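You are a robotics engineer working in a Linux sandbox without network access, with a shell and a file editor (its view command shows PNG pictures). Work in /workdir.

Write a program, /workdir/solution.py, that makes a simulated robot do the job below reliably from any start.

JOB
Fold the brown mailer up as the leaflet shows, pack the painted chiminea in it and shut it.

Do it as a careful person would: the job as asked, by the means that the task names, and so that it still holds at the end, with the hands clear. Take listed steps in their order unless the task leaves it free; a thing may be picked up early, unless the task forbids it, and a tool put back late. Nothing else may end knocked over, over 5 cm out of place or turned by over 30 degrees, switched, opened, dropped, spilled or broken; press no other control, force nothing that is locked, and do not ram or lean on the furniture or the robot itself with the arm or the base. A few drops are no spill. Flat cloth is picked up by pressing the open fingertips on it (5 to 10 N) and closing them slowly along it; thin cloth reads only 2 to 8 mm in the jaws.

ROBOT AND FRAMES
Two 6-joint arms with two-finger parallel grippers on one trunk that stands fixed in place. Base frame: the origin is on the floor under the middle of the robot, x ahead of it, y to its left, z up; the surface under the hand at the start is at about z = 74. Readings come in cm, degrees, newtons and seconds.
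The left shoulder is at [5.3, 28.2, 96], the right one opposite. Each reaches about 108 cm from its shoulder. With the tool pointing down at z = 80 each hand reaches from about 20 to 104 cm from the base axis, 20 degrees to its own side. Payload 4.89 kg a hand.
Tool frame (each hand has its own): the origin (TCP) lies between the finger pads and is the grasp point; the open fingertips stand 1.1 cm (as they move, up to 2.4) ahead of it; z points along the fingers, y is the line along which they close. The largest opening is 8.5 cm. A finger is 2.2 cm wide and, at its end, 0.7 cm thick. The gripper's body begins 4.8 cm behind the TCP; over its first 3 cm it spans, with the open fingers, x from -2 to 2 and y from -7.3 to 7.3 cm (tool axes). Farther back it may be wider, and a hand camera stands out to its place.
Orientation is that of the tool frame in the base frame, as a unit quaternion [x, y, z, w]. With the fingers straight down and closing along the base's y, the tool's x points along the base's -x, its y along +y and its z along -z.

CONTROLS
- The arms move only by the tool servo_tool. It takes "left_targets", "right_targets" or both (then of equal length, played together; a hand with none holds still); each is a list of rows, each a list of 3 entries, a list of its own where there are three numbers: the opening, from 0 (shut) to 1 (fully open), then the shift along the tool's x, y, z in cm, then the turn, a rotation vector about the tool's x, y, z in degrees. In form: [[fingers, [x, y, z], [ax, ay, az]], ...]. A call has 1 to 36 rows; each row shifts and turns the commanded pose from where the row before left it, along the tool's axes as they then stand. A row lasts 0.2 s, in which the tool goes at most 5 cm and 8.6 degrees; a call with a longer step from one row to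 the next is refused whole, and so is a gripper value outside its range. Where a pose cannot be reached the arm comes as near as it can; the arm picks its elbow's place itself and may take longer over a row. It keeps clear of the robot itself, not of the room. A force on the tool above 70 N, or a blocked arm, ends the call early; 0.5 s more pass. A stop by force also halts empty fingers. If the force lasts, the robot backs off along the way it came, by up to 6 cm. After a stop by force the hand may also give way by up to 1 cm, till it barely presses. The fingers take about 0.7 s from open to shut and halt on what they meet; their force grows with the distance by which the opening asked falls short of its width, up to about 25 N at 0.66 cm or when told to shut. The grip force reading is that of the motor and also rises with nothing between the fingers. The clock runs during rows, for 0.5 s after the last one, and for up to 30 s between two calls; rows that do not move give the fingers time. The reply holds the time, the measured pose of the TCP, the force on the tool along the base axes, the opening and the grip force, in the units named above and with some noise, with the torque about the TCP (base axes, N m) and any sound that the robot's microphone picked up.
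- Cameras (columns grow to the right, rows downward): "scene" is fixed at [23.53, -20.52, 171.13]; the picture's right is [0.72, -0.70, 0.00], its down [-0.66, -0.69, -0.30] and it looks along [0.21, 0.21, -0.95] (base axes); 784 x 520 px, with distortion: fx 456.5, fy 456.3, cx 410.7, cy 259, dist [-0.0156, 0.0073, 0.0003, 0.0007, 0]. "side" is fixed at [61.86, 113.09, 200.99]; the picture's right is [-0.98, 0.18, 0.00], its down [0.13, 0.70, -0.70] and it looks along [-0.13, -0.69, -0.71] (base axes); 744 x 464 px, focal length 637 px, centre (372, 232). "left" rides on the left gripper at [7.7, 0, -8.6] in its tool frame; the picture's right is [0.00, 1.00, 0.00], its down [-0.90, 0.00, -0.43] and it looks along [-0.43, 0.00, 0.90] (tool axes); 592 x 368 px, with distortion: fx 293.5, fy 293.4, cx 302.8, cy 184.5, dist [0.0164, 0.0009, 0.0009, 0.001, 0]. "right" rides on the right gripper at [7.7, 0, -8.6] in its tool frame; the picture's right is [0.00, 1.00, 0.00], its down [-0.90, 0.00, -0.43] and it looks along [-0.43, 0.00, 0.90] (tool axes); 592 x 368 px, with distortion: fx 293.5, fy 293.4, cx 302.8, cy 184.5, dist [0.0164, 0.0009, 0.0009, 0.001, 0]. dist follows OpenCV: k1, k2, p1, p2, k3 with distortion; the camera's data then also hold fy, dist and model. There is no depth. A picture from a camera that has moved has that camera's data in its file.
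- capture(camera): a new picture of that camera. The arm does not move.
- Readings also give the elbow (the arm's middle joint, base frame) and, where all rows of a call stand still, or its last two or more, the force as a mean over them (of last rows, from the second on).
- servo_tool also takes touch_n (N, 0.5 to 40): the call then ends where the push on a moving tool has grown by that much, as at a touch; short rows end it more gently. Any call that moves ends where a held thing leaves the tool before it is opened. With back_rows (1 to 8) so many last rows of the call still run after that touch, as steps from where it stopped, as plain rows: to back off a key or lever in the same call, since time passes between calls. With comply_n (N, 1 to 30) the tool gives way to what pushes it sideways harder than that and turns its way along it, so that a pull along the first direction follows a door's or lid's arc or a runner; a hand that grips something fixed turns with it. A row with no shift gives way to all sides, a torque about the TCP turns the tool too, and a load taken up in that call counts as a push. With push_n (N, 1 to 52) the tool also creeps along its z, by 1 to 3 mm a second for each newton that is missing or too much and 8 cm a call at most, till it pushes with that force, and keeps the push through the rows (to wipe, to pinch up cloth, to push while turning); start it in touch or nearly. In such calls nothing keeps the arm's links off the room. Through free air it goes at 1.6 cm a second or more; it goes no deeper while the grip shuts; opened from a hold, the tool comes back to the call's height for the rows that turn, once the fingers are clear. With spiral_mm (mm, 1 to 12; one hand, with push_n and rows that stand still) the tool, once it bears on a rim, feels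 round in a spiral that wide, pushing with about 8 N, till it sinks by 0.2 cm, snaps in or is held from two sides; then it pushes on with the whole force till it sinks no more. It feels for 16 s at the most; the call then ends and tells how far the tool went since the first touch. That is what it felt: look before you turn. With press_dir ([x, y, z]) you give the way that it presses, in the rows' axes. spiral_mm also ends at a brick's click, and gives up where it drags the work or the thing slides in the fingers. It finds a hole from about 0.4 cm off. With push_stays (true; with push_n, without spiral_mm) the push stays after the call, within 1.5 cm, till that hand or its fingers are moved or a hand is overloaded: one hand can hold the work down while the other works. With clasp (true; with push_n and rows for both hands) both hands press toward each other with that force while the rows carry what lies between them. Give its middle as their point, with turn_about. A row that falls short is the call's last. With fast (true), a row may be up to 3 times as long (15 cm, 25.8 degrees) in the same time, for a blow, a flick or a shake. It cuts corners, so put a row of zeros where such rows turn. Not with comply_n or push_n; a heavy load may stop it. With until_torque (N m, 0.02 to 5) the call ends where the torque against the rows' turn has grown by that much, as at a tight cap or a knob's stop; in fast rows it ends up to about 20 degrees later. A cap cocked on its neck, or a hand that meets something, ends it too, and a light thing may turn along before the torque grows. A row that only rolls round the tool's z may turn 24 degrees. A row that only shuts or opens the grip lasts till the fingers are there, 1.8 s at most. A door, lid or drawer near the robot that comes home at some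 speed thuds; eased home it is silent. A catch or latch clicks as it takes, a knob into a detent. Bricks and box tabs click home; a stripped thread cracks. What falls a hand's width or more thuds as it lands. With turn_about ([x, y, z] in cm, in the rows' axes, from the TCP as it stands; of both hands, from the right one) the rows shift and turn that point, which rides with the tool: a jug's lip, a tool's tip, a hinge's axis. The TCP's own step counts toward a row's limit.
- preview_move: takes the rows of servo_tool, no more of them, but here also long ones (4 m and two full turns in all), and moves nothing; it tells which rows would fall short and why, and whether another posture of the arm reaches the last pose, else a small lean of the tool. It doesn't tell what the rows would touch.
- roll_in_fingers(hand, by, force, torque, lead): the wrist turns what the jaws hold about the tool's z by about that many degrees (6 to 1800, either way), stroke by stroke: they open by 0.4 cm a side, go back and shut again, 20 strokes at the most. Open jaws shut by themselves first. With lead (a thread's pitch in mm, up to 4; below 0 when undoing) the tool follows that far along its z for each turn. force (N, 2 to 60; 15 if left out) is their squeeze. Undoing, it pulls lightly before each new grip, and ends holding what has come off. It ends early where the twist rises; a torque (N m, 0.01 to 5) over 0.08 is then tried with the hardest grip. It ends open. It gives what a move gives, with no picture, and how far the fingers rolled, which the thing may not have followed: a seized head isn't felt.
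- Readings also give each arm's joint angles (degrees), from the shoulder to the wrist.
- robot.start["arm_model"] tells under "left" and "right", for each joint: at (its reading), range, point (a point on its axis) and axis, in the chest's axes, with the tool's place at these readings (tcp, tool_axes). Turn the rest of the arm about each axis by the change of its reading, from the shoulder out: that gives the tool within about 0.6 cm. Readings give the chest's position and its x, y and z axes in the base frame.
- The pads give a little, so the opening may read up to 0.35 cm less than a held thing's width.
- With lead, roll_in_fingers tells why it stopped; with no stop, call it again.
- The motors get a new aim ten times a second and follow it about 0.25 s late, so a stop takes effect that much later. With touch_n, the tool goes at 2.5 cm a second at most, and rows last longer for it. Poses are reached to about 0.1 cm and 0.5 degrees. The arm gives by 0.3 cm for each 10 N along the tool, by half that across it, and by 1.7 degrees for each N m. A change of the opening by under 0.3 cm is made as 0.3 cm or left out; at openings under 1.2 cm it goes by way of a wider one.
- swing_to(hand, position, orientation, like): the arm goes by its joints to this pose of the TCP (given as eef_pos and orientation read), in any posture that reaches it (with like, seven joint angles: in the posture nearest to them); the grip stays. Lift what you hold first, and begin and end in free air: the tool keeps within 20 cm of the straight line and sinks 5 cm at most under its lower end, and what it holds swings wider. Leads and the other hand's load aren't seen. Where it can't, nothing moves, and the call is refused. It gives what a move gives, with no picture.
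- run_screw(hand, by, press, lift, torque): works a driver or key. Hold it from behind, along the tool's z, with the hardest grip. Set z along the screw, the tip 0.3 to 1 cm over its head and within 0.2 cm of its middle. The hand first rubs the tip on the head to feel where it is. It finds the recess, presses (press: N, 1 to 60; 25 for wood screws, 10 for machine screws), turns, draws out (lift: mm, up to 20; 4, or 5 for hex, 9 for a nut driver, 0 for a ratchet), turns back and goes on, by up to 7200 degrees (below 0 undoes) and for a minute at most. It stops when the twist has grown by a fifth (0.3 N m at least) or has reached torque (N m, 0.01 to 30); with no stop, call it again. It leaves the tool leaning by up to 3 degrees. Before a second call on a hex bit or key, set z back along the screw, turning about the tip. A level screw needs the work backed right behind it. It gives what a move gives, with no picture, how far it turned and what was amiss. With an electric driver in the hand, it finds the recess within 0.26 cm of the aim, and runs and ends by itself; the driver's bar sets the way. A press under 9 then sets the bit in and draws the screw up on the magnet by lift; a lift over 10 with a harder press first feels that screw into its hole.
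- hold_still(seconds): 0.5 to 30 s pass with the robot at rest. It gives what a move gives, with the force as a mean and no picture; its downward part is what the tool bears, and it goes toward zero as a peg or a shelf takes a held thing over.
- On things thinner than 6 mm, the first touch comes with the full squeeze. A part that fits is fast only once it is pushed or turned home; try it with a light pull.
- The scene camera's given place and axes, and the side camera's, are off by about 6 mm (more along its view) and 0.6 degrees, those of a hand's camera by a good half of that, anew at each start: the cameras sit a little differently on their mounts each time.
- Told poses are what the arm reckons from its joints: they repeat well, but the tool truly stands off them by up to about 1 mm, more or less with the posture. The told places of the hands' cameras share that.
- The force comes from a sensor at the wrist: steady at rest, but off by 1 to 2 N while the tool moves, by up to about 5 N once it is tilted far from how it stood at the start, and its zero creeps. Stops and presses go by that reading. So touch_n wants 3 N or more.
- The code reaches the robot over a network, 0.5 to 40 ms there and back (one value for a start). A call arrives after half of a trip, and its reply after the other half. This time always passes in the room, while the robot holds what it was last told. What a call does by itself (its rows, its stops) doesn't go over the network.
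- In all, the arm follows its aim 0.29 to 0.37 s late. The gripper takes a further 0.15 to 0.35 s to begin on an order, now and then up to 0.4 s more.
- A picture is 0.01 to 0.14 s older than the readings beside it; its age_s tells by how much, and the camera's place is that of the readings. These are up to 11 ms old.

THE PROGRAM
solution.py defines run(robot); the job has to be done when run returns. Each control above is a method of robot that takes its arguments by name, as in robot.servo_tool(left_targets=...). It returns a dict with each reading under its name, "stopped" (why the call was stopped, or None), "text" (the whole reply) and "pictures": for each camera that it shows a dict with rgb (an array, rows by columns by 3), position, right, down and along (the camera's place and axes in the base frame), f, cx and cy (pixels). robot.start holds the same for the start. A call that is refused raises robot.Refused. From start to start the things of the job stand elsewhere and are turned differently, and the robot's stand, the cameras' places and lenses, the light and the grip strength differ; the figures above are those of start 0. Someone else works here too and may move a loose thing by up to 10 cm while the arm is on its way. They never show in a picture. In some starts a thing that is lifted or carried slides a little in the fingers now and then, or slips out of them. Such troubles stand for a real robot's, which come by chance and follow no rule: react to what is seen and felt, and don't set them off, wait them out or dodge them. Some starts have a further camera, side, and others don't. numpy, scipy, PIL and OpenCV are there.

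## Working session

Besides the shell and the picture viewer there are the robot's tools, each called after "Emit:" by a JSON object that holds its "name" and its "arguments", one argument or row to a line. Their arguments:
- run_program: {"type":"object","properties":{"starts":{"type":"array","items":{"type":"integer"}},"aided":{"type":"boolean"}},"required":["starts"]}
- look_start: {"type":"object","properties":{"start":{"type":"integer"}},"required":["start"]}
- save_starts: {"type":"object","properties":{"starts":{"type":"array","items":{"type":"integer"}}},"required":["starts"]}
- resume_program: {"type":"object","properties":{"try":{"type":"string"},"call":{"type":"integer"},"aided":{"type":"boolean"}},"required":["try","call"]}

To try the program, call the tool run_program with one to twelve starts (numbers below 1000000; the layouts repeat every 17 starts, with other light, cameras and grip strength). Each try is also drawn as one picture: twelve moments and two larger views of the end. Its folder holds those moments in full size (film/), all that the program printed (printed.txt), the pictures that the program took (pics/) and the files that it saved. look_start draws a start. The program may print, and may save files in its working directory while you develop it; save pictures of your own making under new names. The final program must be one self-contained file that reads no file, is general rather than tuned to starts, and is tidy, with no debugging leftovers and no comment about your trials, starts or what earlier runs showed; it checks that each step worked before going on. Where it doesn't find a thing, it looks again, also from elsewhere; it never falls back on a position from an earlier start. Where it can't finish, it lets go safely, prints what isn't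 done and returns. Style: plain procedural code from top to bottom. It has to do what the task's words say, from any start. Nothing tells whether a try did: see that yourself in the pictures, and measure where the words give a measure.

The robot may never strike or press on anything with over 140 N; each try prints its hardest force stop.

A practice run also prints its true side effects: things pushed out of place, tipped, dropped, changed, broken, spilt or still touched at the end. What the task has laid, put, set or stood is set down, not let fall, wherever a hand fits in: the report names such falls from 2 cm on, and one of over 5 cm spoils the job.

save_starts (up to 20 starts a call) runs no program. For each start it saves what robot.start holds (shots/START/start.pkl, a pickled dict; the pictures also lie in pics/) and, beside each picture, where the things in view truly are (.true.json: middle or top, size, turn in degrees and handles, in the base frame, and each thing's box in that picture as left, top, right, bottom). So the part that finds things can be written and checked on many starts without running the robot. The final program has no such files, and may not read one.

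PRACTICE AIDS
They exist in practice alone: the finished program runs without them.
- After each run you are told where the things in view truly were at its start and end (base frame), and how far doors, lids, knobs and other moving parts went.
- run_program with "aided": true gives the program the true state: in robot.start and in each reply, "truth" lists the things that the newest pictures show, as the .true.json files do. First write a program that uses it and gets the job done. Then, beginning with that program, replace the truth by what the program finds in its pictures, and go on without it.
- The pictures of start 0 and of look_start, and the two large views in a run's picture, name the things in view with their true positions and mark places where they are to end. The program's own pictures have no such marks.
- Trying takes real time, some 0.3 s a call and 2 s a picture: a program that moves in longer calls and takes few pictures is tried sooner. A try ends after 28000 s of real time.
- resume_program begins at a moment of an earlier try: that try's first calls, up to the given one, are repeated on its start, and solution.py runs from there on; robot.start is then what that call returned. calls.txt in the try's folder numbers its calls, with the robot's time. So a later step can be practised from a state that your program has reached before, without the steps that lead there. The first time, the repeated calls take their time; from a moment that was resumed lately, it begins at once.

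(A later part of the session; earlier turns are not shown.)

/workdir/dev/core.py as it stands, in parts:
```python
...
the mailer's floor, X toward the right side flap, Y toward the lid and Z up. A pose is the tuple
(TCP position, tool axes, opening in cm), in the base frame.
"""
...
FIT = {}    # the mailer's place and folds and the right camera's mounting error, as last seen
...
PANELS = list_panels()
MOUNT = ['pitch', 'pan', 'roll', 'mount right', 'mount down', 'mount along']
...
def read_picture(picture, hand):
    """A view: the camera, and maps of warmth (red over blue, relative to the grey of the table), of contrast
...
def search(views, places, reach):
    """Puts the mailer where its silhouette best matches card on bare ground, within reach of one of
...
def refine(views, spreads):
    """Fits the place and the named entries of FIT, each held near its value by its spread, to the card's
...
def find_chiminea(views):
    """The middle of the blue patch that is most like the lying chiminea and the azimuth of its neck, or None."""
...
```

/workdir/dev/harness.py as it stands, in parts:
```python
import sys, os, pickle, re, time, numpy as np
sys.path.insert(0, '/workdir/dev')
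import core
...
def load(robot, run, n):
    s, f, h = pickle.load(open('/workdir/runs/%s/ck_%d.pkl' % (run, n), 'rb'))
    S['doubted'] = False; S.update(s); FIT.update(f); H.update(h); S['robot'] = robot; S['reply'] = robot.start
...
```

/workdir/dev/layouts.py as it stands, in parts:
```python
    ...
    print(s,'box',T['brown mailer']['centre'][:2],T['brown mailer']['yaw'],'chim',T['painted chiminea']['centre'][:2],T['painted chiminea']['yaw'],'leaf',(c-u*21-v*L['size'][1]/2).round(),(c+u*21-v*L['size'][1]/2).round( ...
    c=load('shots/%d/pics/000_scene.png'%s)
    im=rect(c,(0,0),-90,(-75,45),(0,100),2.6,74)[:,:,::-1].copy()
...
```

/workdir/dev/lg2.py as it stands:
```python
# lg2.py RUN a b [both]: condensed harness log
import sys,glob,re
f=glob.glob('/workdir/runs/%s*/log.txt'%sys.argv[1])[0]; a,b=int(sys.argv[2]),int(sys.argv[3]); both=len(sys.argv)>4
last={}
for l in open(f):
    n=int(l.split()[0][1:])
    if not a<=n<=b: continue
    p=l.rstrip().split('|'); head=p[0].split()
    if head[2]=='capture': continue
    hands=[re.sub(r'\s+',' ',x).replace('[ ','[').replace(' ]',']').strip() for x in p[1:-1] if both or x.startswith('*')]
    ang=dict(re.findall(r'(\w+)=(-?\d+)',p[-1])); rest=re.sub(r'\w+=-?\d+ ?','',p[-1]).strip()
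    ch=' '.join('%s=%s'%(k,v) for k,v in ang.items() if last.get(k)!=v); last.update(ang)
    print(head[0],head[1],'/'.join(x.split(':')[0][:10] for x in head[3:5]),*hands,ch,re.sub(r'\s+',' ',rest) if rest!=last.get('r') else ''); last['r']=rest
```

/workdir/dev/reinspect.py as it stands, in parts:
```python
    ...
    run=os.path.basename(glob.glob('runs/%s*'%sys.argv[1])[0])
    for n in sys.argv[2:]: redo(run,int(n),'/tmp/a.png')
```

```bash
cd /workdir && python dev/lg2.py 075 232 250 both | cut -c1-230; python dev/lg2.py 073_start50 268 273 both | cut -c1-230; cat dev/sides2.py
```

```text
#243 t=570 go/press_side l [-1.54 -1.22 0.72] F[0.8 -0.2 18.9] w0.00 *r [7.27 -0.03 1.51] F[-2.1 -0.4 1.7] w2.60 F=87 B=86 L=-22 Lfe=94 Lbe=95 Rfe=89 Rbe=89 Ro=89 Rt=98 Ri=60 box [-0.2 -0. ] 0 t0
#244 t=571 go/press_side l [-1.54 -1.24 0.77] F[0. 0.7 1.7] w0.00 *r [7.34 0.01 1.52] F[2.3 -1.4 4.5] w2.07 Rt=88 Ri=75 box [-0.2 -0. ] 0 t0 stopped in row 2 (left hand): the force on the too
#268 t=627 travel/roll_side_ l [-1.49 -1.26 0.72] F[1.3 -2.5 19.4] w0.00 *r [22.98 -0.08 9.02] F[0.4 -0.2 -0.] w0.00 F=87 B=86 L=-22 Lfe=94 Lbe=95 Rfe=89 Rbe=88 Ro=51 Rt=54 Ri=64 box [-0.1 -0.2] 0 t0
#269 t=629 roll_side_/fold_side_ l [-1.49 -1.25 0.72] F[1.1 -2.3 19.4] w0.00 *r [21.53 0.04 0.71] F[0.5 -0.5 0.7] w0.00  box [-0.1 -0.1] 0 t0
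#270 t=633 roll_side_/fold_side_ l [-1.49 -1.24 0.72] F[1.3 -1.7 19.4] w0.00 *r [12.13 0.01 7.81] F[-0.2 -0.7 0.5] w4.81  
#271 t=637 roll_side_/fold_side_ l [-1.48 -1.19 0.73] F[2.5 -1.1 18.5] w0.00 *r [6.85 -0.08 2.62] F[-9.1 -7.5 16.5] w3.40 F=88 Rfe=101 Rbe=114 Ro=54 Rt=52 Ri=70 
#272 t=638 fold_side_/until_done l [-1.47 -1.13 0.79] F[0.9 2.7 1.6] w0.00 *r [6.84 0.14 2.59] F[0.3 -0.7 0.1] w3.47 B=84 Rfe=94 Rbe=106 Rt=53 Ri=68 box [0.2 0.4] 0 t0 stopped in row 4 (left hand): the force on the too
#273 t=645 set_grip/free_hands l [-1.46 -1.14 0.78] F[1.8 0.7 2.3] w0.00 *r [6.84 0.12 3.05] F[-0.4 -1.6 4.3] w5.41 B=85 Rbe=87 Ro=47 Rt=55 Ri=67 box [0.2 0.4] 0 t0
import sys,glob,re
for pre in sys.argv[1:]:
  for d in sorted(glob.glob('/workdir/runs/%s*'%pre)):
    L=open(d+'/log.txt').read().split('\n'); ang={}; out=[]; last=None
    for l in L:
        if not l: continue
        p=l.split('|'); head=p[0].split(); new=dict(re.findall(r'(\w+)=(-?\d+)',p[-1])); ang.update(new)
        if len(head)<5 or head[2]!='servo_tool': continue
        fn=head[3].split(':')[0]; fn2=head[4].split(':')[0]
        act=[x for x in p[1:-1] if x.startswith('*')]
        if fn=='roll_side_wall' or (fn=='turn_up' and fn2=='roll_side_wall'):
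            h=act[0][1].upper(); s='%s/%s/%s'%(ang.get(h+'o',0),ang.get(h+'t',0),ang.get(h+'i',0))
            if (h,s)!=last and s!='0/0/0': out.append(s+('!' if 'stopped' in l else '')); last=(h,s)
        elif fn=='fold_side_wall' and out: print(d[-11:],last[0],' '.join(out)); out=[]
```

Emit:
{"name": "run_program", "arguments": {
  "starts": [55,57,58,59,60,61,62]
}}

```text
start 55: the program ran to its end; ended at 1003 s after 424 calls; force stops 0; side effects: none; picture: runs/086_start55/film.png
truly, at the start (base frame, cm): brown mailer middle [46.7, 18.3, 74.1], turned -43.0 degrees; painted chiminea middle [36.3, -4.3, 75.3], turned -175.0 degrees; brown mailer inside top [47.0, 18.6, 74.3], turned -43.0 degrees; brown mailer right inner wall middle [58.9, 7.0, 74.1], turned to 0.0 degrees (shut 90.0, open 0.0); brown mailer right front ear middle [49.1, 5.8, 74.1], turned to -0.0 degrees (shut 90.0, open 0.0); brown mailer right wall top middle [56.8, 8.9, 74.1], turned to -0.0 degrees (shut 90.0, open 0.0); brown mailer right outer wall middle [54.7, 10.9, 74.1], turned to -0.0 degrees (shut 90.0, open 0.0); brown mailer right back ear middle [59.4, 16.9, 74.1], turned to 0.0 degrees (shut 90.0, open 0.0); brown mailer front wall middle [41.5, 12.7, 74.1], turned to 0.0 degrees (shut 90.0, open 0.0); brown mailer left lid wing middle [50.6, 35.7, 74.1], turned to 0.0 degrees (shut 90.0, open 0.0); mailer leaflet middle [77.3, 18.5, 87.3], turned -92.0 degrees; brown mailer left back ear middle [44.4, 30.8, 74.1], turned to 0.0 degrees (shut 90.0, open 0.0); brown mailer tuck flap middle [62.0, 34.7, 74.1], turned to -0.0 degrees (shut 90.0, open 0.0); brown mailer lid middle [57.1, 29.5, 74.1], turned to -0.0 degrees (shut 90.0, open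 0.0); brown mailer back wall middle [52.0, 24.0, 74.1], turned to -0.0 degrees (shut 90.0, open 0.0); brown mailer right lid wing middle [63.8, 23.4, 74.1], turned to 0.0 degrees (shut 90.0, open 0.0)
truly, at the end (base frame, cm): brown mailer middle [46.7, 10.2, 74.1], turned -89.0 degrees; painted chiminea middle [45.7, 10.2, 75.6], turned -179.0 degrees; brown mailer inside top [47.1, 10.2, 74.3], turned -89.0 degrees; brown mailer right wall top middle [46.9, 2.2, 79.3], turned to 90.1 degrees (shut 90.0, open 0.0); cap block middle [35.0, -38.0, 75.5], turned -90.0 degrees; brown mailer right front ear middle [44.0, 2.1, 76.6], turned to 89.4 degrees (shut 90.0, open 0.0); brown mailer right outer wall middle [46.9, 1.9, 76.7], turned to 89.4 degrees (shut 90.0, open 0.0); brown mailer right inner wall middle [46.9, 2.6, 76.8], turned to 89.1 degrees (shut 90.0, open 0.0); brown mailer right lid wing middle [46.9, 3.2, 77.2], turned to 94.9 degrees (shut 90.0, open 0.0); brown mailer right back ear middle [49.8, 2.3, 76.5], turned to 89.4 degrees (shut 90.0, open 0.0); idle roller middle [46.1, -43.5, 76.2], turned -179.0 degrees; brown mailer left wall top middle [46.5, 18.2, 79.2], turned to 92.1 degrees (shut 90.0, open 0.0); spacer block middle [35.0, -44.0, 75.8], turned -90.0 degrees; drive roller middle [53.1, -44.5, 76.2], turned 179.0 degrees; roller rest middle [49.5, -43.5, 74.6], turned -90.0 degrees; brown mailer left outer wall middle [46.5, 18.6, 76.7], turned to 89.4 degrees (shut 90.0, open 0.0)
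truly, parts that move: brown mailer right inner wall turns from 90 (shut) to 0 (open) degrees: 0 at the start, 0 to 140.6 on the way, 89.1 at the end; brown mailer right front ear turns from 90 (shut) to 0 (open) degrees: -0 at the start, -75.9 to 168.6 on the way, 89.4 at the end; brown mailer right wall top turns from 90 (shut) to 0 (open) degrees: -0 at the start, -0.1 to 93.9 on the way, 90.1 at the end; brown mailer right outer wall turns from 90 (shut) to 0 (open) degrees: -0 at the start, -0.2 to 90.6 on the way, 89.4 at the end; brown mailer right back ear turns from 90 (shut) to 0 (open) degrees: 0 at the start, -78.8 to 167.8 on the way, 89.4 at the end; brown mailer front wall turns from 90 (shut) to 0 (open) degrees: 0 at the start, 0 to 160.1 on the way, 89.5 at the end; brown mailer left lid wing turns from 90 (shut) to 0 (open) degrees: 0 at the start, 0 to 164.5 on the way, 92.7 at the end; brown mailer left back ear turns from 90 (shut) to 0 (open) degrees: 0 at the start, -78.8 to 165.9 on the way, 89.4 at the end
While trying to lay the chiminea aside: the chiminea is not in the fingers
The mailer is folded, packed and shut.

start 57: the program ran to its end; ended at 978 s after 407 calls; force stops 0; side effects: none; picture: runs/086_start57/film.png
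truly, at the start (base frame, cm): brown mailer middle [50.1, 11.3, 74.1], turned -40.0 degrees; painted chiminea middle [55.4, -24.9, 75.3], turned 173.0 degrees; brown mailer inside top [50.3, 11.6, 74.3], turned -40.0 degrees; drive roller middle [58.1, -44.5, 76.2], turned 179.0 degrees; brown mailer tuck flap middle [64.6, 28.4, 74.1], turned to -0.0 degrees (shut 90.0, open 0.0); roller rest middle [54.5, -43.5, 74.6], turned -90.0 degrees; idle roller middle [51.1, -43.5, 76.2], turned -179.0 degrees; brown mailer lid middle [59.9, 22.9, 74.1], turned to -0.0 degrees (shut 90.0, open 0.0); brown mailer left lid wing middle [53.1, 28.8, 74.1], turned to 0.0 degrees (shut 90.0, open 0.0); brown mailer right lid wing middle [66.9, 17.1, 74.1], turned to 0.0 degrees (shut 90.0, open 0.0); mailer leaflet middle [84.7, 11.9, 87.3], turned -90.0 degrees; brown mailer back wall middle [55.1, 17.2, 74.1], turned to -0.0 degrees (shut 90.0, open 0.0); cap block middle [40.0, -38.0, 75.5], turned -90.0 degrees; rolling mill leaflet middle [79.9, -65.0, 87.3], turned -90.0 degrees; brown mailer right inner wall middle [62.7, 0.6, 74.1], turned to 0.0 degrees (shut 90.0, open 0.0); brown mailer left back ear middle [47.2, 23.7, 74.1], turned to 0.0 degrees (shut 90.0, open 0.0)
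truly, at the end (base frame, cm): brown mailer middle [46.1, 9.9, 74.1], turned -90.0 degrees; painted chiminea middle [44.9, 10.1, 75.6], turned -179.0 degrees; brown mailer inside top [46.5, 9.9, 74.3], turned -90.0 degrees; cap block middle [40.0, -38.0, 75.5], turned -90.0 degrees; brown mailer right wall top middle [46.1, 1.9, 79.3], turned to 90.4 degrees (shut 90.0, open 0.0); brown mailer right outer wall middle [46.1, 1.6, 76.7], turned to 89.4 degrees (shut 90.0, open 0.0); brown mailer right front ear middle [43.2, 1.9, 76.6], turned to 89.4 degrees (shut 90.0, open 0.0); brown mailer right inner wall middle [46.1, 2.3, 76.8], turned to 88.8 degrees (shut 90.0, open 0.0); brown mailer right lid wing middle [46.2, 2.8, 77.2], turned to 93.6 degrees (shut 90.0, open 0.0); brown mailer right back ear middle [49.0, 1.9, 76.5], turned to 89.4 degrees (shut 90.0, open 0.0); spacer block middle [40.0, -44.0, 75.8], turned -90.0 degrees; idle roller middle [51.1, -43.5, 76.2], turned -179.0 degrees; brown mailer left wall top middle [46.1, 18.0, 79.3], turned to 90.4 degrees (shut 90.0, open 0.0); brown mailer left outer wall middle [46.1, 18.3, 76.7], turned to 89.4 degrees (shut 90.0, open 0.0); brown mailer left front ear middle [43.1, 17.9, 76.6], turned to 89.4 degrees (shut 90.0, open 0.0); brown mailer left inner wall middle [46.1, 17.6, 76.8], turned to 88.8 degrees (shut 90.0, open 0.0)
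truly, parts that move: brown mailer tuck flap turns from 90 (shut) to 0 (open) degrees: -0 at the start, -36.5 to 108.6 on the way, 87.9 at the end; brown mailer lid turns from 90 (shut) to 0 (open) degrees: -0 at the start, -45.4 to 91.5 on the way, 91.5 at the end; brown mailer left lid wing turns from 90 (shut) to 0 (open) degrees: 0 at the start, 0 to 166.7 on the way, 94 at the end; brown mailer right lid wing turns from 90 (shut) to 0 (open) degrees: 0 at the start, -9.7 to 166.2 on the way, 93.6 at the end; brown mailer back wall turns from 90 (shut) to 0 (open) degrees: -0 at the start, -0.1 to 162.5 on the way, 90.6 at the end; brown mailer right inner wall turns from 90 (shut) to 0 (open) degrees: 0 at the start, 0 to 139.6 on the way, 88.8 at the end; brown mailer left back ear turns from 90 (shut) to 0 (open) degrees: 0 at the start, -78.3 to 165 on the way, 89.4 at the end; brown mailer left inner wall turns from 90 (shut) to 0 (open) degrees: -0 at the start, -0 to 139.2 on the way, 88.8 at the end
While trying to pack the chiminea: the chiminea is not in the fingers
The mailer is folded, packed and shut.

start 58: the program ran to its end; ended at 967 s after 412 calls; force stops 0; side effects: none; picture: runs/086_start58/film.png
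truly, at the start (base frame, cm): brown mailer middle [39.3, 5.3, 74.1], turned -108.0 degrees; painted chiminea middle [50.2, -14.9, 75.3], turned -27.0 degrees; brown mailer inside top [39.6, 5.2, 74.3], turned -108.0 degrees; mailer leaflet middle [74.1, 21.5, 87.3], turned -74.0 degrees; brown mailer left lid wing middle [56.6, 9.3, 74.1], turned to 0.0 degrees (shut 90.0, open 0.0); drive roller middle [53.1, -49.5, 76.2], turned 179.0 degrees; brown mailer right lid wing middle [51.1, -7.9, 74.1], turned to 0.0 degrees (shut 90.0, open 0.0); idle roller middle [46.1, -48.5, 76.2], turned -179.0 degrees; brown mailer left back ear middle [49.6, 12.8, 74.1], turned to 0.0 degrees (shut 90.0, open 0.0); roller rest middle [49.5, -48.5, 74.6], turned -90.0 degrees; cap block middle [35.0, -43.0, 75.5], turned -90.0 degrees; brown mailer right back ear middle [43.4, -6.7, 74.1], turned to 0.0 degrees (shut 90.0, open 0.0); brown mailer left inner wall middle [44.3, 21.1, 74.1], turned to -0.0 degrees (shut 90.0, open 0.0); brown mailer left wall top middle [43.4, 18.5, 74.1], turned to -0.0 degrees (shut 90.0, open 0.0); brown mailer right inner wall middle [34.2, -10.5, 74.1], turned to 0.0 degrees (shut 90.0, open 0.0); brown mailer tuck flap middle [60.6, -1.5, 74.1], turned to -0.0 degrees (shut 90.0, open 0.0)
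truly, at the end (base frame, cm): brown mailer middle [45.9, 10.2, 74.1], turned -90.0 degrees; painted chiminea middle [44.8, 10.1, 75.6], turned 2.0 degrees; brown mailer inside top [46.3, 10.2, 74.3], turned -90.0 degrees; brown mailer right wall top middle [45.9, 2.2, 79.3], turned to 90.4 degrees (shut 90.0, open 0.0); brown mailer right outer wall middle [45.9, 1.8, 76.7], turned to 89.4 degrees (shut 90.0, open 0.0); brown mailer right front ear middle [43.0, 2.2, 76.6], turned to 89.4 degrees (shut 90.0, open 0.0); brown mailer right inner wall middle [45.9, 2.5, 76.8], turned to 88.8 degrees (shut 90.0, open 0.0); brown mailer right lid wing middle [46.0, 3.1, 77.2], turned to 94.4 degrees (shut 90.0, open 0.0); brown mailer right back ear middle [48.8, 2.2, 76.5], turned to 89.4 degrees (shut 90.0, open 0.0); cap block middle [35.0, -43.0, 75.5], turned -90.0 degrees; brown mailer left wall top middle [45.9, 18.2, 79.2], turned to 91.1 degrees (shut 90.0, open 0.0); brown mailer left outer wall middle [45.9, 18.5, 76.7], turned to 89.4 degrees (shut 90.0, open 0.0); brown mailer left front ear middle [43.0, 18.2, 76.6], turned to 89.4 degrees (shut 90.0, open 0.0); brown mailer left inner wall middle [45.9, 17.8, 76.8], turned to 88.1 degrees (shut 90.0, open 0.0); brown mailer lid middle [46.0, 10.2, 79.0], turned to 91.5 degrees (shut 90.0, open 0.0); brown mailer left lid wing middle [46.0, 17.3, 77.2], turned to 93.6 degrees (shut 90.0, open 0.0)
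truly, parts that move: brown mailer left lid wing turns from 90 (shut) to 0 (open) degrees: 0 at the start, 0 to 166 on the way, 93.6 at the end; brown mailer right lid wing turns from 90 (shut) to 0 (open) degrees: 0 at the start, -10.7 to 167.2 on the way, 94.4 at the end; brown mailer left back ear turns from 90 (shut) to 0 (open) degrees: 0 at the start, -78.8 to 165.3 on the way, 89.4 at the end; brown mailer right back ear turns from 90 (shut) to 0 (open) degrees: 0 at the start, -78.8 to 168.4 on the way, 89.4 at the end; brown mailer left inner wall turns from 90 (shut) to 0 (open) degrees: -0 at the start, -0 to 139.1 on the way, 88.1 at the end; brown mailer left wall top turns from 90 (shut) to 0 (open) degrees: -0 at the start, -0 to 94 on the way, 91.1 at the end; brown mailer right inner wall turns from 90 (shut) to 0 (open) degrees: 0 at the start, 0 to 138.7 on the way, 88.8 at the end; brown mailer tuck flap turns from 90 (shut) to 0 (open) degrees: -0 at the start, -37.5 to 124.5 on the way, 88 at the end
The mailer is folded, packed and shut.

start 59: the program ran to its end; ended at 1008 s after 429 calls; force stops 0; side effects: none; picture: runs/086_start59/film.png
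truly, at the start (base frame, cm): brown mailer middle [53.1, 23.5, 74.1], turned -144.0 degrees; painted chiminea middle [46.2, -10.8, 75.3], turned -42.0 degrees; brown mailer inside top [53.3, 23.2, 74.3], turned -144.0 degrees; brown mailer right lid wing middle [54.7, 5.8, 74.1], turned to 0.0 degrees (shut 90.0, open 0.0); brown mailer tuck flap middle [66.1, 5.3, 74.1], turned to -0.0 degrees (shut 90.0, open 0.0); brown mailer lid middle [62.0, 11.1, 74.1], turned to -0.0 degrees (shut 90.0, open 0.0); brown mailer right back ear middle [49.2, 11.4, 74.1], turned to 0.0 degrees (shut 90.0, open 0.0); brown mailer back wall middle [57.6, 17.2, 74.1], turned to -0.0 degrees (shut 90.0, open 0.0); brown mailer left lid wing middle [69.4, 16.3, 74.1], turned to 0.0 degrees (shut 90.0, open 0.0); brown mailer front wall middle [48.6, 29.8, 74.1], turned to 0.0 degrees (shut 90.0, open 0.0); brown mailer left front ear middle [57.0, 35.6, 74.1], turned to -0.0 degrees (shut 90.0, open 0.0); brown mailer right outer wall middle [44.2, 17.2, 74.1], turned to -0.0 degrees (shut 90.0, open 0.0); brown mailer right front ear middle [40.4, 23.7, 74.1], turned to -0.0 degrees (shut 90.0, open 0.0); brown mailer right wall top middle [41.9, 15.5, 74.1], turned to -0.0 degrees (shut 90.0, open 0.0); brown mailer right inner wall middle [39.6, 13.9, 74.1], turned to 0.0 degrees (shut 90.0, open 0.0); brown mailer left outer wall middle [62.0, 29.9, 74.1], turned to -0.0 degrees (shut 90.0, open 0.0)
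truly, at the end (base frame, cm): brown mailer middle [46.0, 10.3, 74.1], turned -89.0 degrees; painted chiminea middle [44.7, 10.0, 75.6], turned 2.0 degrees; brown mailer inside top [46.4, 10.3, 74.3], turned -89.0 degrees; cap block middle [45.0, -33.0, 75.5], turned -90.0 degrees; brown mailer right wall top middle [46.1, 2.3, 79.3], turned to 88.9 degrees (shut 90.0, open 0.0); spacer block middle [45.0, -39.0, 75.8], turned -90.0 degrees; brown mailer right outer wall middle [46.1, 2.0, 76.7], turned to 89.4 degrees (shut 90.0, open 0.0); brown mailer right front ear middle [43.2, 2.3, 76.6], turned to 89.4 degrees (shut 90.0, open 0.0); brown mailer right inner wall middle [46.1, 2.7, 76.8], turned to 90.3 degrees (shut 90.0, open 0.0); brown mailer right lid wing middle [46.2, 3.2, 77.2], turned to 92.1 degrees (shut 90.0, open 0.0); brown mailer right back ear middle [49.0, 2.4, 76.5], turned to 89.4 degrees (shut 90.0, open 0.0); idle roller middle [56.1, -38.5, 76.2], turned -179.0 degrees; brown mailer left wall top middle [45.9, 18.4, 79.3], turned to 87.2 degrees (shut 90.0, open 0.0); bearing block middle [45.0, -45.0, 75.5], turned -90.0 degrees; brown mailer left outer wall middle [45.9, 18.7, 76.7], turned to 89.4 degrees (shut 90.0, open 0.0); roller rest middle [59.5, -38.5, 74.6], turned -90.0 degrees
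truly, parts that move: brown mailer right lid wing turns from 90 (shut) to 0 (open) degrees: 0 at the start, -9.4 to 163.1 on the way, 92.1 at the end; brown mailer tuck flap turns from 90 (shut) to 0 (open) degrees: -0 at the start, -36.3 to 108.9 on the way, 87.9 at the end; brown mailer lid turns from 90 (shut) to 0 (open) degrees: -0 at the start, -45.9 to 91.5 on the way, 91.5 at the end; brown mailer right back ear turns from 90 (shut) to 0 (open) degrees: 0 at the start, -78.8 to 166.2 on the way, 89.4 at the end; brown mailer back wall turns from 90 (shut) to 0 (open) degrees: -0 at the start, -0.2 to 163 on the way, 91.1 at the end; brown mailer left lid wing turns from 90 (shut) to 0 (open) degrees: 0 at the start, 0 to 170.2 on the way, 96.2 at the end; brown mailer front wall turns from 90 (shut) to 0 (open) degrees: 0 at the start, 0 to 160.1 on the way, 89.4 at the end; brown mailer left front ear turns from 90 (shut) to 0 (open) degrees: -0 at the start, -76.1 to 168.4 on the way, 89.4 at the end
Looking from short of the planned place: the right hand was stopped: out of reach
Looking from short of the planned place: the right hand was stopped: out of reach
While trying to pack the chiminea: the chiminea is not in the fingers
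The mailer is folded, packed and shut.

start 60: the program ran to its end; ended at 1012 s after 427 calls; force stops 0; side effects: none; picture: runs/086_start60/film.png
truly, at the start (base frame, cm): brown mailer middle [40.4, 19.4, 74.1], turned 6.0 degrees; painted chiminea middle [40.8, -7.1, 75.3], turned -54.0 degrees; brown mailer inside top [40.4, 19.8, 74.3], turned 6.0 degrees; brown mailer right lid wing middle [47.8, 35.6, 74.1], turned to 0.0 degrees (shut 90.0, open 0.0); brown mailer tuck flap middle [38.1, 41.7, 74.1], turned to -0.0 degrees (shut 90.0, open 0.0); brown mailer lid middle [38.9, 34.6, 74.1], turned to -0.0 degrees (shut 90.0, open 0.0); brown mailer right back ear middle [49.8, 28.0, 74.1], turned to 0.0 degrees (shut 90.0, open 0.0); mailer leaflet middle [71.6, 10.5, 87.3], turned -84.0 degrees; brown mailer back wall middle [39.6, 27.1, 74.1], turned to -0.0 degrees (shut 90.0, open 0.0); brown mailer left lid wing middle [29.9, 33.7, 74.1], turned to 0.0 degrees (shut 90.0, open 0.0); brown mailer right outer wall middle [51.3, 20.5, 74.1], turned to -0.0 degrees (shut 90.0, open 0.0); brown mailer right wall top middle [54.1, 20.8, 74.1], turned to -0.0 degrees (shut 90.0, open 0.0); brown mailer right inner wall middle [56.9, 21.1, 74.1], turned to 0.0 degrees (shut 90.0, open 0.0); brown mailer left back ear middle [29.5, 25.9, 74.1], turned to 0.0 degrees (shut 90.0, open 0.0); brown mailer right front ear middle [51.3, 12.9, 74.1], turned to -0.0 degrees (shut 90.0, open 0.0); brown mailer left outer wall middle [29.6, 18.3, 74.1], turned to -0.0 degrees (shut 90.0, open 0.0)
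truly, at the end (base frame, cm): brown mailer middle [46.5, 9.8, 74.1], turned -90.0 degrees; painted chiminea middle [45.5, 9.7, 75.6], turned 2.0 degrees; brown mailer inside top [46.9, 9.8, 74.3], turned -90.0 degrees; brown mailer right wall top middle [46.5, 1.8, 79.3], turned to 90.4 degrees (shut 90.0, open 0.0); brown mailer right outer wall middle [46.5, 1.5, 76.7], turned to 89.4 degrees (shut 90.0, open 0.0); brown mailer right front ear middle [43.6, 1.8, 76.6], turned to 89.4 degrees (shut 90.0, open 0.0); brown mailer right inner wall middle [46.5, 2.2, 76.8], turned to 88.8 degrees (shut 90.0, open 0.0); brown mailer right lid wing middle [46.6, 2.8, 77.2], turned to 94.2 degrees (shut 90.0, open 0.0); cap block middle [30.0, -38.0, 75.5], turned -90.0 degrees; brown mailer right back ear middle [49.4, 1.8, 76.5], turned to 89.4 degrees (shut 90.0, open 0.0); idle roller middle [41.1, -43.5, 76.2], turned -179.0 degrees; drive roller middle [48.1, -44.5, 76.2], turned 179.0 degrees; roller rest middle [44.5, -43.5, 74.6], turned -90.0 degrees; brown mailer left wall top middle [46.5, 17.9, 79.2], turned to 91.4 degrees (shut 90.0, open 0.0); spacer block middle [30.0, -44.0, 75.8], turned -90.0 degrees; brown mailer left outer wall middle [46.5, 18.2, 76.7], turned to 89.4 degrees (shut 90.0, open 0.0)
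truly, parts that move: brown mailer right lid wing turns from 90 (shut) to 0 (open) degrees: 0 at the start, -10.7 to 167.1 on the way, 94.2 at the end; brown mailer tuck flap turns from 90 (shut) to 0 (open) degrees: -0 at the start, -38.1 to 122.3 on the way, 88 at the end; brown mailer lid turns from 90 (shut) to 0 (open) degrees: -0 at the start, -44.1 to 91.5 on the way, 91.5 at the end; brown mailer right back ear turns from 90 (shut) to 0 (open) degrees: 0 at the start, -76.2 to 170.9 on the way, 89.4 at the end; brown mailer back wall turns from 90 (shut) to 0 (open) degrees: -0 at the start, -0.2 to 161.8 on the way, 91.1 at the end; brown mailer left lid wing turns from 90 (shut) to 0 (open) degrees: 0 at the start, 0 to 165.6 on the way, 93.2 at the end; brown mailer right outer wall turns from 90 (shut) to 0 (open) degrees: -0 at the start, -0.2 to 90.6 on the way, 89.4 at the end; brown mailer right wall top turns from 90 (shut) to 0 (open) degrees: -0 at the start, -0.2 to 93.8 on the way, 90.4 at the end
While trying to fold the front wall: the mailer no longer seems to lie where it was seen
The mailer is folded, packed and shut.

start 61: the program ran to its end; ended at 1101 s after 467 calls; force stops 0; side effects: none; picture: runs/086_start61/film.png
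truly, at the start (base frame, cm): brown mailer middle [35.9, 14.7, 74.1], turned -66.0 degrees; painted chiminea middle [47.3, -5.3, 75.3], turned -75.0 degrees; brown mailer inside top [36.2, 14.8, 74.3], turned -66.0 degrees; mailer leaflet middle [69.2, 4.7, 87.3], turned -103.0 degrees; brown mailer right inner wall middle [42.5, -0.5, 74.1], turned to 0.0 degrees (shut 90.0, open 0.0); brown mailer left lid wing middle [46.3, 29.1, 74.1], turned to 0.0 degrees (shut 90.0, open 0.0); brown mailer right back ear middle [46.9, 8.3, 74.1], turned to 0.0 degrees (shut 90.0, open 0.0); brown mailer tuck flap middle [56.4, 23.6, 74.1], turned to -0.0 degrees (shut 90.0, open 0.0); brown mailer right wall top middle [41.4, 2.0, 74.1], turned to -0.0 degrees (shut 90.0, open 0.0); brown mailer right lid wing middle [53.5, 12.5, 74.1], turned to 0.0 degrees (shut 90.0, open 0.0); brown mailer right outer wall middle [40.2, 4.7, 74.1], turned to -0.0 degrees (shut 90.0, open 0.0); brown mailer lid middle [49.8, 20.8, 74.1], turned to -0.0 degrees (shut 90.0, open 0.0); brown mailer left back ear middle [38.7, 27.1, 74.1], turned to 0.0 degrees (shut 90.0, open 0.0); brown mailer right front ear middle [33.0, 2.3, 74.1], turned to -0.0 degrees (shut 90.0, open 0.0); brown mailer back wall middle [42.9, 17.8, 74.1], turned to -0.0 degrees (shut 90.0, open 0.0); brown mailer left wall top middle [30.4, 27.3, 74.1], turned to -0.0 degrees (shut 90.0, open 0.0)
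truly, at the end (base frame, cm): brown mailer middle [46.3, 10.1, 74.1], turned -89.0 degrees; painted chiminea middle [45.2, 10.0, 75.6], turned 2.0 degrees; brown mailer inside top [46.7, 10.1, 74.3], turned -89.0 degrees; brown mailer right wall top middle [46.4, 2.1, 79.3], turned to 88.2 degrees (shut 90.0, open 0.0); brown mailer right outer wall middle [46.4, 1.7, 76.7], turned to 89.4 degrees (shut 90.0, open 0.0); brown mailer right front ear middle [43.4, 2.1, 76.6], turned to 89.4 degrees (shut 90.0, open 0.0); brown mailer right inner wall middle [46.4, 2.5, 76.8], turned to 91.0 degrees (shut 90.0, open 0.0); brown mailer right lid wing middle [46.4, 3.1, 77.2], turned to 95.9 degrees (shut 90.0, open 0.0); brown mailer right back ear middle [49.2, 2.1, 76.5], turned to 89.4 degrees (shut 90.0, open 0.0); brown mailer left wall top middle [46.2, 18.1, 79.2], turned to 91.6 degrees (shut 90.0, open 0.0); cap block middle [30.0, -43.0, 75.5], turned -90.0 degrees; brown mailer left outer wall middle [46.2, 18.5, 76.7], turned to 89.4 degrees (shut 90.0, open 0.0); brown mailer left front ear middle [43.3, 18.1, 76.6], turned to 89.4 degrees (shut 90.0, open 0.0); brown mailer left inner wall middle [46.2, 17.7, 76.8], turned to 87.6 degrees (shut 90.0, open 0.0); brown mailer lid middle [46.3, 10.1, 79.0], turned to 91.5 degrees (shut 90.0, open 0.0); brown mailer left lid wing middle [46.3, 17.2, 77.2], turned to 92.6 degrees (shut 90.0, open 0.0)
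truly, parts that move: brown mailer right inner wall turns from 90 (shut) to 0 (open) degrees: 0 at the start, 0 to 138.9 on the way, 91 at the end; brown mailer left lid wing turns from 90 (shut) to 0 (open) degrees: 0 at the start, 0 to 164 on the way, 92.6 at the end; brown mailer right back ear turns from 90 (shut) to 0 (open) degrees: 0 at the start, -78.8 to 168.9 on the way, 89.4 at the end; brown mailer tuck flap turns from 90 (shut) to 0 (open) degrees: -0 at the start, -36.9 to 113.7 on the way, 88 at the end; brown mailer right wall top turns from 90 (shut) to 0 (open) degrees: -0 at the start, -0.3 to 91.5 on the way, 88.2 at the end; brown mailer right lid wing turns from 90 (shut) to 0 (open) degrees: 0 at the start, -11 to 169.7 on the way, 95.9 at the end; brown mailer right outer wall turns from 90 (shut) to 0 (open) degrees: -0 at the start, -0.2 to 90.6 on the way, 89.4 at the end; brown mailer lid turns from 90 (shut) to 0 (open) degrees: -0 at the start, -47.1 to 91.5 on the way, 91.5 at the end
The mailer is folded, packed and shut.

start 62: the program ran to its end; ended at 980 s after 416 calls; force stops 0; side effects: none; picture: runs/086_start62/film.png
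truly, at the start (base frame, cm): brown mailer middle [42.9, 8.1, 74.1], turned -54.0 degrees; painted chiminea middle [44.6, -29.4, 75.3], turned -59.0 degrees; brown mailer inside top [43.2, 8.3, 74.3], turned -54.0 degrees; mailer leaflet middle [77.1, 8.2, 87.3], turned -94.0 degrees; brown mailer tuck flap middle [60.9, 21.3, 74.1], turned to -0.0 degrees (shut 90.0, open 0.0); brown mailer lid middle [55.2, 17.1, 74.1], turned to -0.0 degrees (shut 90.0, open 0.0); brown mailer right lid wing middle [60.6, 9.9, 74.1], turned to 0.0 degrees (shut 90.0, open 0.0); brown mailer left lid wing middle [49.9, 24.4, 74.1], turned to 0.0 degrees (shut 90.0, open 0.0); brown mailer back wall middle [49.1, 12.6, 74.1], turned to -0.0 degrees (shut 90.0, open 0.0); brown mailer right back ear middle [55.0, 4.3, 74.1], turned to 0.0 degrees (shut 90.0, open 0.0); brown mailer left back ear middle [42.9, 20.8, 74.1], turned to 0.0 degrees (shut 90.0, open 0.0); brown mailer right inner wall middle [52.7, -5.3, 74.1], turned to 0.0 degrees (shut 90.0, open 0.0); brown mailer right outer wall middle [49.3, -0.7, 74.1], turned to -0.0 degrees (shut 90.0, open 0.0); brown mailer left outer wall middle [36.4, 16.8, 74.1], turned to -0.0 degrees (shut 90.0, open 0.0); brown mailer right wall top middle [51.1, -3.1, 74.1], turned to -0.0 degrees (shut 90.0, open 0.0); brown mailer left wall top middle [34.7, 19.2, 74.1], turned to -0.0 degrees (shut 90.0, open 0.0)
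truly, at the end (base frame, cm): brown mailer middle [46.1, 10.1, 74.1], turned -91.0 degrees; painted chiminea middle [44.6, 10.2, 75.6], turned 2.0 degrees; brown mailer inside top [46.5, 10.1, 74.3], turned -91.0 degrees; brown mailer right wall top middle [46.0, 2.1, 79.2], turned to 90.6 degrees (shut 90.0, open 0.0); brown mailer right outer wall middle [46.0, 1.8, 76.7], turned to 89.4 degrees (shut 90.0, open 0.0); brown mailer right front ear middle [43.0, 2.2, 76.6], turned to 89.4 degrees (shut 90.0, open 0.0); brown mailer right inner wall middle [46.0, 2.5, 76.8], turned to 88.6 degrees (shut 90.0, open 0.0); brown mailer right lid wing middle [46.1, 3.1, 77.2], turned to 94.3 degrees (shut 90.0, open 0.0); brown mailer right back ear middle [48.9, 2.1, 76.5], turned to 89.4 degrees (shut 90.0, open 0.0); cap block middle [35.0, -43.0, 75.5], turned -90.0 degrees; brown mailer left wall top middle [46.2, 18.2, 79.2], turned to 90.6 degrees (shut 90.0, open 0.0); brown mailer left outer wall middle [46.3, 18.5, 76.7], turned to 89.4 degrees (shut 90.0, open 0.0); brown mailer left front ear middle [43.3, 18.2, 76.6], turned to 89.4 degrees (shut 90.0, open 0.0); brown mailer left inner wall middle [46.2, 17.8, 76.8], turned to 88.6 degrees (shut 90.0, open 0.0); brown mailer lid middle [46.2, 10.1, 79.0], turned to 91.5 degrees (shut 90.0, open 0.0); brown mailer left lid wing middle [46.3, 17.3, 77.2], turned to 92.5 degrees (shut 90.0, open 0.0)
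truly, parts that move: brown mailer tuck flap turns from 90 (shut) to 0 (open) degrees: -0 at the start, -37.4 to 109.9 on the way, 87.9 at the end; brown mailer lid turns from 90 (shut) to 0 (open) degrees: -0 at the start, -44.9 to 91.5 on the way, 91.5 at the end; brown mailer right lid wing turns from 90 (shut) to 0 (open) degrees: 0 at the start, -10.9 to 166.8 on the way, 94.3 at the end; brown mailer left lid wing turns from 90 (shut) to 0 (open) degrees: 0 at the start, 0 to 164 on the way, 92.5 at the end; brown mailer back wall turns from 90 (shut) to 0 (open) degrees: -0 at the start, -0.1 to 161.9 on the way, 91.1 at the end; brown mailer right back ear turns from 90 (shut) to 0 (open) degrees: 0 at the start, -76.4 to 166.7 on the way, 89.4 at the end; brown mailer left back ear turns from 90 (shut) to 0 (open) degrees: 0 at the start, -76.4 to 164.8 on the way, 89.4 at the end; brown mailer right inner wall turns from 90 (shut) to 0 (open) degrees: 0 at the start, 0 to 136.8 on the way, 88.6 at the end
The mailer is folded, packed and shut.
```

```bash
cd /workdir; cat > dev/ends.py <<'E'
import sys,glob,cv2,numpy as np,json,os
sys.path.insert(0,'/workdir/dev')
out=[]
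for pre in sys.argv[1:]:
  for d in sorted(glob.glob('/workdir/runs/%s*'%pre)):
    f=sorted(glob.glob(d+'/film/*.png'))[-1]; im=cv2.imread(f)
    b=cv2.GaussianBlur(im.astype(np.float32),(0,0),1)+4
    c=json.load(open(d+'/pics/000_scene.json')); 
    R=np.array([c['right'],c['down'],c['along']]); p=R@(np.array([46,10,77.])-np.array(c['position']))
    s0=im.shape[1]/cv2.imread(d+'/pics/000_scene.png').shape[1]
    u=(np.array([c['cx'],c['cy']])+c['f']*p[:2]/p[2])*s0; r=c['f']*15/p[2]*s0; W=300; s=W/(2*r)
    t=cv2.warpAffine(im,np.array([[s,0,W/2-s*u[0]],[0,s,W/2-s*u[1]]]),(W,W),flags=cv2.INTER_CUBIC)
    t=((t/255.)**.7*255).astype(np.uint8); cv2.putText(t,os.path.basename(d),(4,14),0,.5,(0,0,255),1); out.append(t)
NC=4
while len(out)%NC: out.append(out[0]*0)
cv2.imwrite('/tmp/a.png',np.vstack([np.hstack(out[i:i+NC]) for i in range(0,len(out),NC)]))
E
python dev/ends.py 085 086; ls runs/086_start57/pics | grep png | tail -32 | tr '\n' ' '; echo; ls runs/086_start55/pics | grep png | head -24 | tr '\n' ' '; echo;  ls runs/086_start59/pics | grep png | tail -32 | tr '\n' ' '
```

```text
213_right.png 215_right.png 219_left.png 273_right.png 275_right.png 278_right.png 327_right.png 330_right.png 332_right.png 334_right.png 340_right.png 342_right.png 345_right.png 347_right.png 349_right.png 358_right.png 360_right.png 363_right.png 366_left.png 382_right.png 384_right.png 386_right.png 401_right.png 403_right.png 406_left.png 411_right.png 420_right.png 422_right.png 425_left.png 453_right.png 456_right.png 458_right.png 
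000_left.png 000_right.png 000_scene.png 000_side.png 004_right.png 006_right.png 009_right.png 013_right.png 016_right.png 018_right.png 021_right.png 023_right.png 032_right.png 034_right.png 036_right.png 039_right.png 050_right.png 052_right.png 055_right.png 059_left.png 101_right.png 104_right.png 106_right.png 116_right.png 
245_right.png 247_right.png 251_left.png 301_right.png 303_right.png 305_right.png 351_right.png 353_right.png 355_right.png 357_right.png 363_right.png 365_right.png 368_right.png 370_right.png 372_right.png 381_right.png 383_right.png 386_right.png 389_left.png 405_right.png 407_right.png 409_right.png 424_right.png 426_right.png 429_left.png 434_right.png 443_right.png 445_right.png 448_left.png 477_right.png 479_right.png 481_right.png 
```

View /tmp/a.png

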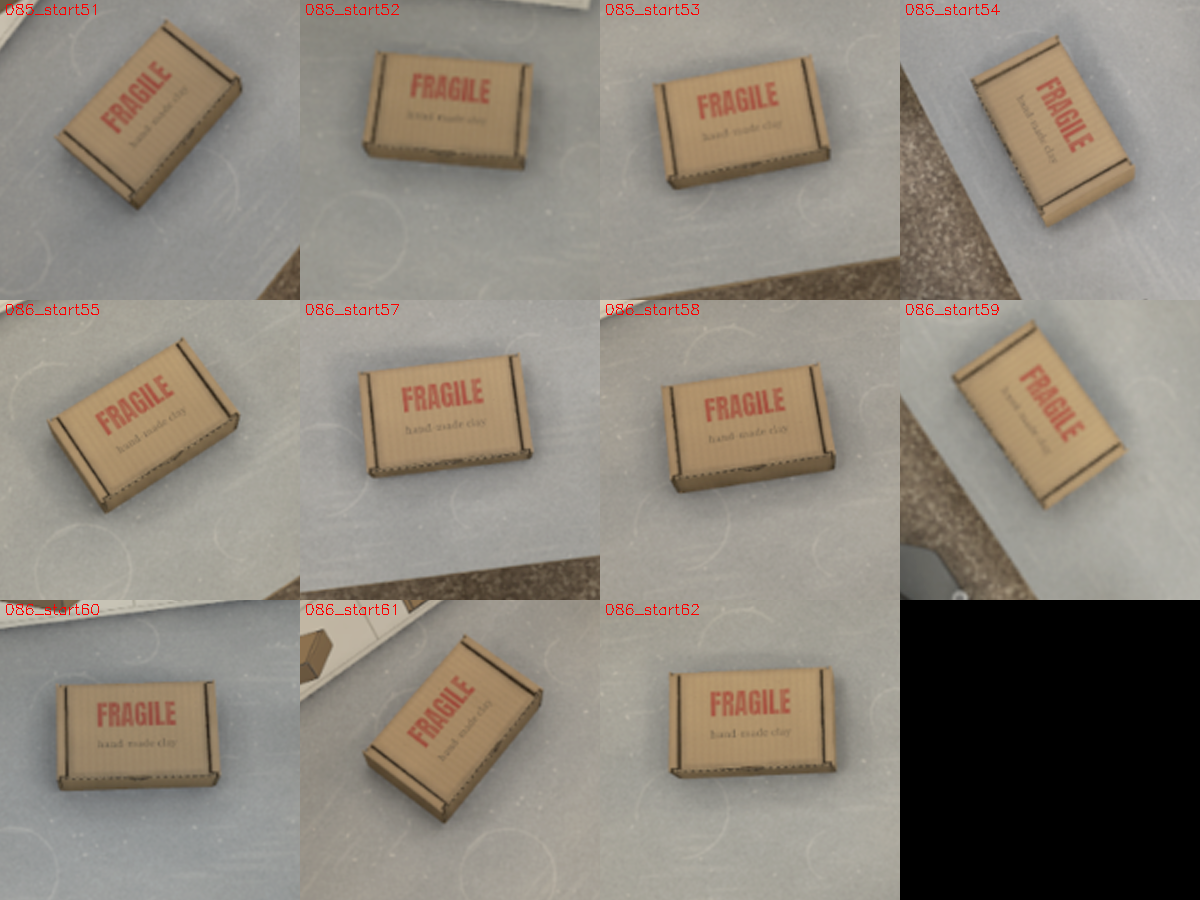

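```bash
cd /workdir && cat > dev/chim.py <<'E'
import sys,glob,json,cv2,numpy as np
sys.path.insert(0,'/workdir/dev')
from core import *
FIT.update(dict.fromkeys([*PANELS,*MOUNT],0.),x=46,y=10,yaw=-90)
def view(f):
    c=json.load(open(f[:-4]+'.json')); c['rgb']=cv2.imread(f)[:,:,::-1]; return read_picture(c,f.split('_')[-1][:-4])
if __name__=='__main__':
    d=glob.glob('/workdir/runs/%s*'%sys.argv[1])[0]; a,b=int(sys.argv[2]),int(sys.argv[3])
    for f in sorted(glob.glob(d+'/pics/*_right.png')):
        n=int(f.split('/')[-1][:3])
        if a<=n<=b:
            v=view(f); r=find_chiminea([v]); print(n,'cam',v['position'].round(0),(r[0][:2].round(1),round(r[1])) if r else None)
E
python dev/chim.py 086_start57 327 349; echo; python dev/chim.py 086_start55 1 52; echo; python dev/chim.py 086_start59 351 372; echo;  python dev/chim.py 085_start52 1 52
```

```text
327 cam [ 42.  28. 113.] (array([ 54.8, -24. ]), 265)
330 cam [ 41.  -8. 113.] None
332 cam [ 46. -25. 109.] (array([ 54.9, -25.1]), 263)
334 cam [ 54. -34.  93.] (array([ 55.6, -25. ]), 263)
340 cam [ 42.  28. 113.] (array([ 52.5, -16.9]), 257)
342 cam [ 42.  -8. 113.] None
345 cam [ 46. -25. 109.] (array([ 52.7, -17.7]), 253)
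347 cam [ 43. -18. 109.] (array([ 52.6, -17.8]), 253)
349 cam [ 50. -26.  93.] (array([ 53.2, -17.7]), 253)

4 cam [ 40.  10. 125.] (array([36.1, -3.6]), -86)
6 cam [ 46.  10. 121.] None
9 cam [ 43. -22. 125.] (array([36.2, -3.8]), -86)
13 cam [ 43.  34. 108.] (array([36.8, -3. ]), -89)
16 cam [ 43.   2. 108.] None
18 cam [ 27.  -4. 109.] (array([35.9, -3.7]), -85)
21 cam [ 26.  -4. 109.] (array([35.9, -3.7]), -85)
23 cam [ 37. -13.  92.] (array([35.8, -4.3]), -86)
32 cam [ 26.  -4. 109.] (array([ 37.6, -10.4]), 264)
34 cam [ 28. -11. 108.] (array([ 37.7, -10.4]), 263)
36 cam [ 28. -11. 109.] (array([ 37.7, -10.4]), 263)
39 cam [ 37. -20.  92.] (array([ 37.6, -11. ]), 263)
50 cam [ 27. -16. 108.] (array([ 36.1, -16.1]), 262)
52 cam [ 43.  36. 113.] (array([ 37. , -15.1]), 263)

351 cam [ 42.  29. 113.] None
353 cam [ 42.  -8. 113.] (array([70.8, -8.1]), 48)
355 cam [ 62.  -8. 109.] (array([70.9, -7.8]), 49)
357 cam [ 67. -12.  92.] (array([71.2, -7.9]), 49)
363 cam [ 42.  29. 113.] (array([ 70.8, -14.9]), -77)
365 cam [ 42.  -8. 113.] (array([ 72. , -14.8]), 210)
368 cam [ 62.  -8. 108.] (array([ 72.3, -14.7]), 43)
370 cam [ 63. -15. 109.] (array([ 72.3, -14.8]), 43)
372 cam [ 68. -19.  93.] (array([ 72.6, -14.9]), 43)

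4 cam [ 40.  10. 125.] (array([ 49. , -11.1]), 37)
6 cam [ 46.  10. 121.] (array([ 49.1, -11. ]), 38)
9 cam [ 42. -22. 125.] (array([ 49.3, -11.4]), 37)
13 cam [ 30.  30. 108.] (array([ 48.3, -10.8]), 43)
16 cam [ 30.  -3. 108.] None
18 cam [ 39. -11. 109.] (array([ 49.1, -11.2]), 36)
21 cam [ 39. -11. 109.] (array([ 49.2, -11.2]), 36)
23 cam [ 44. -15.  93.] (array([ 49.8, -16.2]), 26)
29 cam [ 39. -11. 109.] (array([ 49.7, -16.3]), 26)
32 cam [ 40. -16. 109.] (array([ 49.7, -16.3]), 26)
34 cam [ 40. -16. 108.] (array([ 49.7, -16.3]), 26)
36 cam [ 44. -19.  93.] (array([ 49.8, -16.3]), 26)
47 cam [ 27. -17. 109.] (array([ 36.4, -17.1]), 28)
49 cam [ 29.  32. 113.] (array([ 35.7, -16.7]), 34)
52 cam [ 29.  -4. 113.] None
```

```bash
cd /workdir && ls runs/085_start52/pics | grep png | sed -n 19,34p | tr '\n' ' '; echo; ls runs/086_start60/pics | grep png | sed -n 5,28p | tr '\n' ' '; cat > /tmp/mm.py <<'E'
import sys,glob
sys.path.insert(0,'/workdir/dev')
from chim import *
d=glob.glob('/workdir/runs/%s*'%sys.argv[1])[0]; a,b=int(sys.argv[2]),int(sys.argv[3]); yaw0=float(sys.argv[4])
for f in sorted(glob.glob(d+'/pics/*.png')):
    n=int(f.split('/')[-1][:3])
    if a<=n<=b:
        v=view(f)
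        if v['position'][2]>105: search([v],[(46,10,y) for y in np.arange(yaw0-30,yaw0+31,5)],30)
        keep=dict(FIT); s=refine([v],{}); print(f[-14:],'%.1f %.1f %.1f sh %.2f'%(FIT['x'],FIT['y'],FIT['yaw'],s), 'cam z %.0f'%v['position'][2])
        if v['position'][2]<=105: FIT.update(keep)
E
echo; python /tmp/mm.py 085_start52 48 70 -108; python /tmp/mm.py 086_start60 30 60 6
```

```text
052_right.png 056_left.png 061_right.png 064_right.png 110_right.png 112_right.png 115_right.png 124_right.png 127_right.png 129_right.png 178_right.png 180_right.png 183_right.png 190_right.png 193_right.png 196_left.png 
004_right.png 006_right.png 009_right.png 013_right.png 016_right.png 018_right.png 021_right.png 023_right.png 034_right.png 036_right.png 039_right.png 043_left.png 048_right.png 051_right.png 093_right.png 096_right.png 098_right.png 108_right.png 110_right.png 113_right.png 163_right.png 166_right.png 168_right.png 176_right.png 
/049_right.png 33.0 13.3 -108.2 sh 0.95 cam z 113
/052_right.png 33.7 13.5 -108.3 sh 0.96 cam z 113
s/056_left.png 32.8 11.7 -108.2 sh 0.75 cam z 88
/061_right.png 33.0 13.3 -108.2 sh 0.96 cam z 112
/064_right.png 33.7 13.5 -108.3 sh 0.96 cam z 113
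/034_right.png 40.5 19.0 5.6 sh 0.72 cam z 108
/036_right.png 40.0 20.0 5.5 sh 0.97 cam z 113
/039_right.png 41.0 19.2 5.5 sh 0.97 cam z 112
s/043_left.png 39.9 18.4 5.8 sh 0.72 cam z 88
/048_right.png 40.1 20.0 5.5 sh 0.97 cam z 112
/051_right.png 41.0 19.2 5.5 sh 0.97 cam z 113
```

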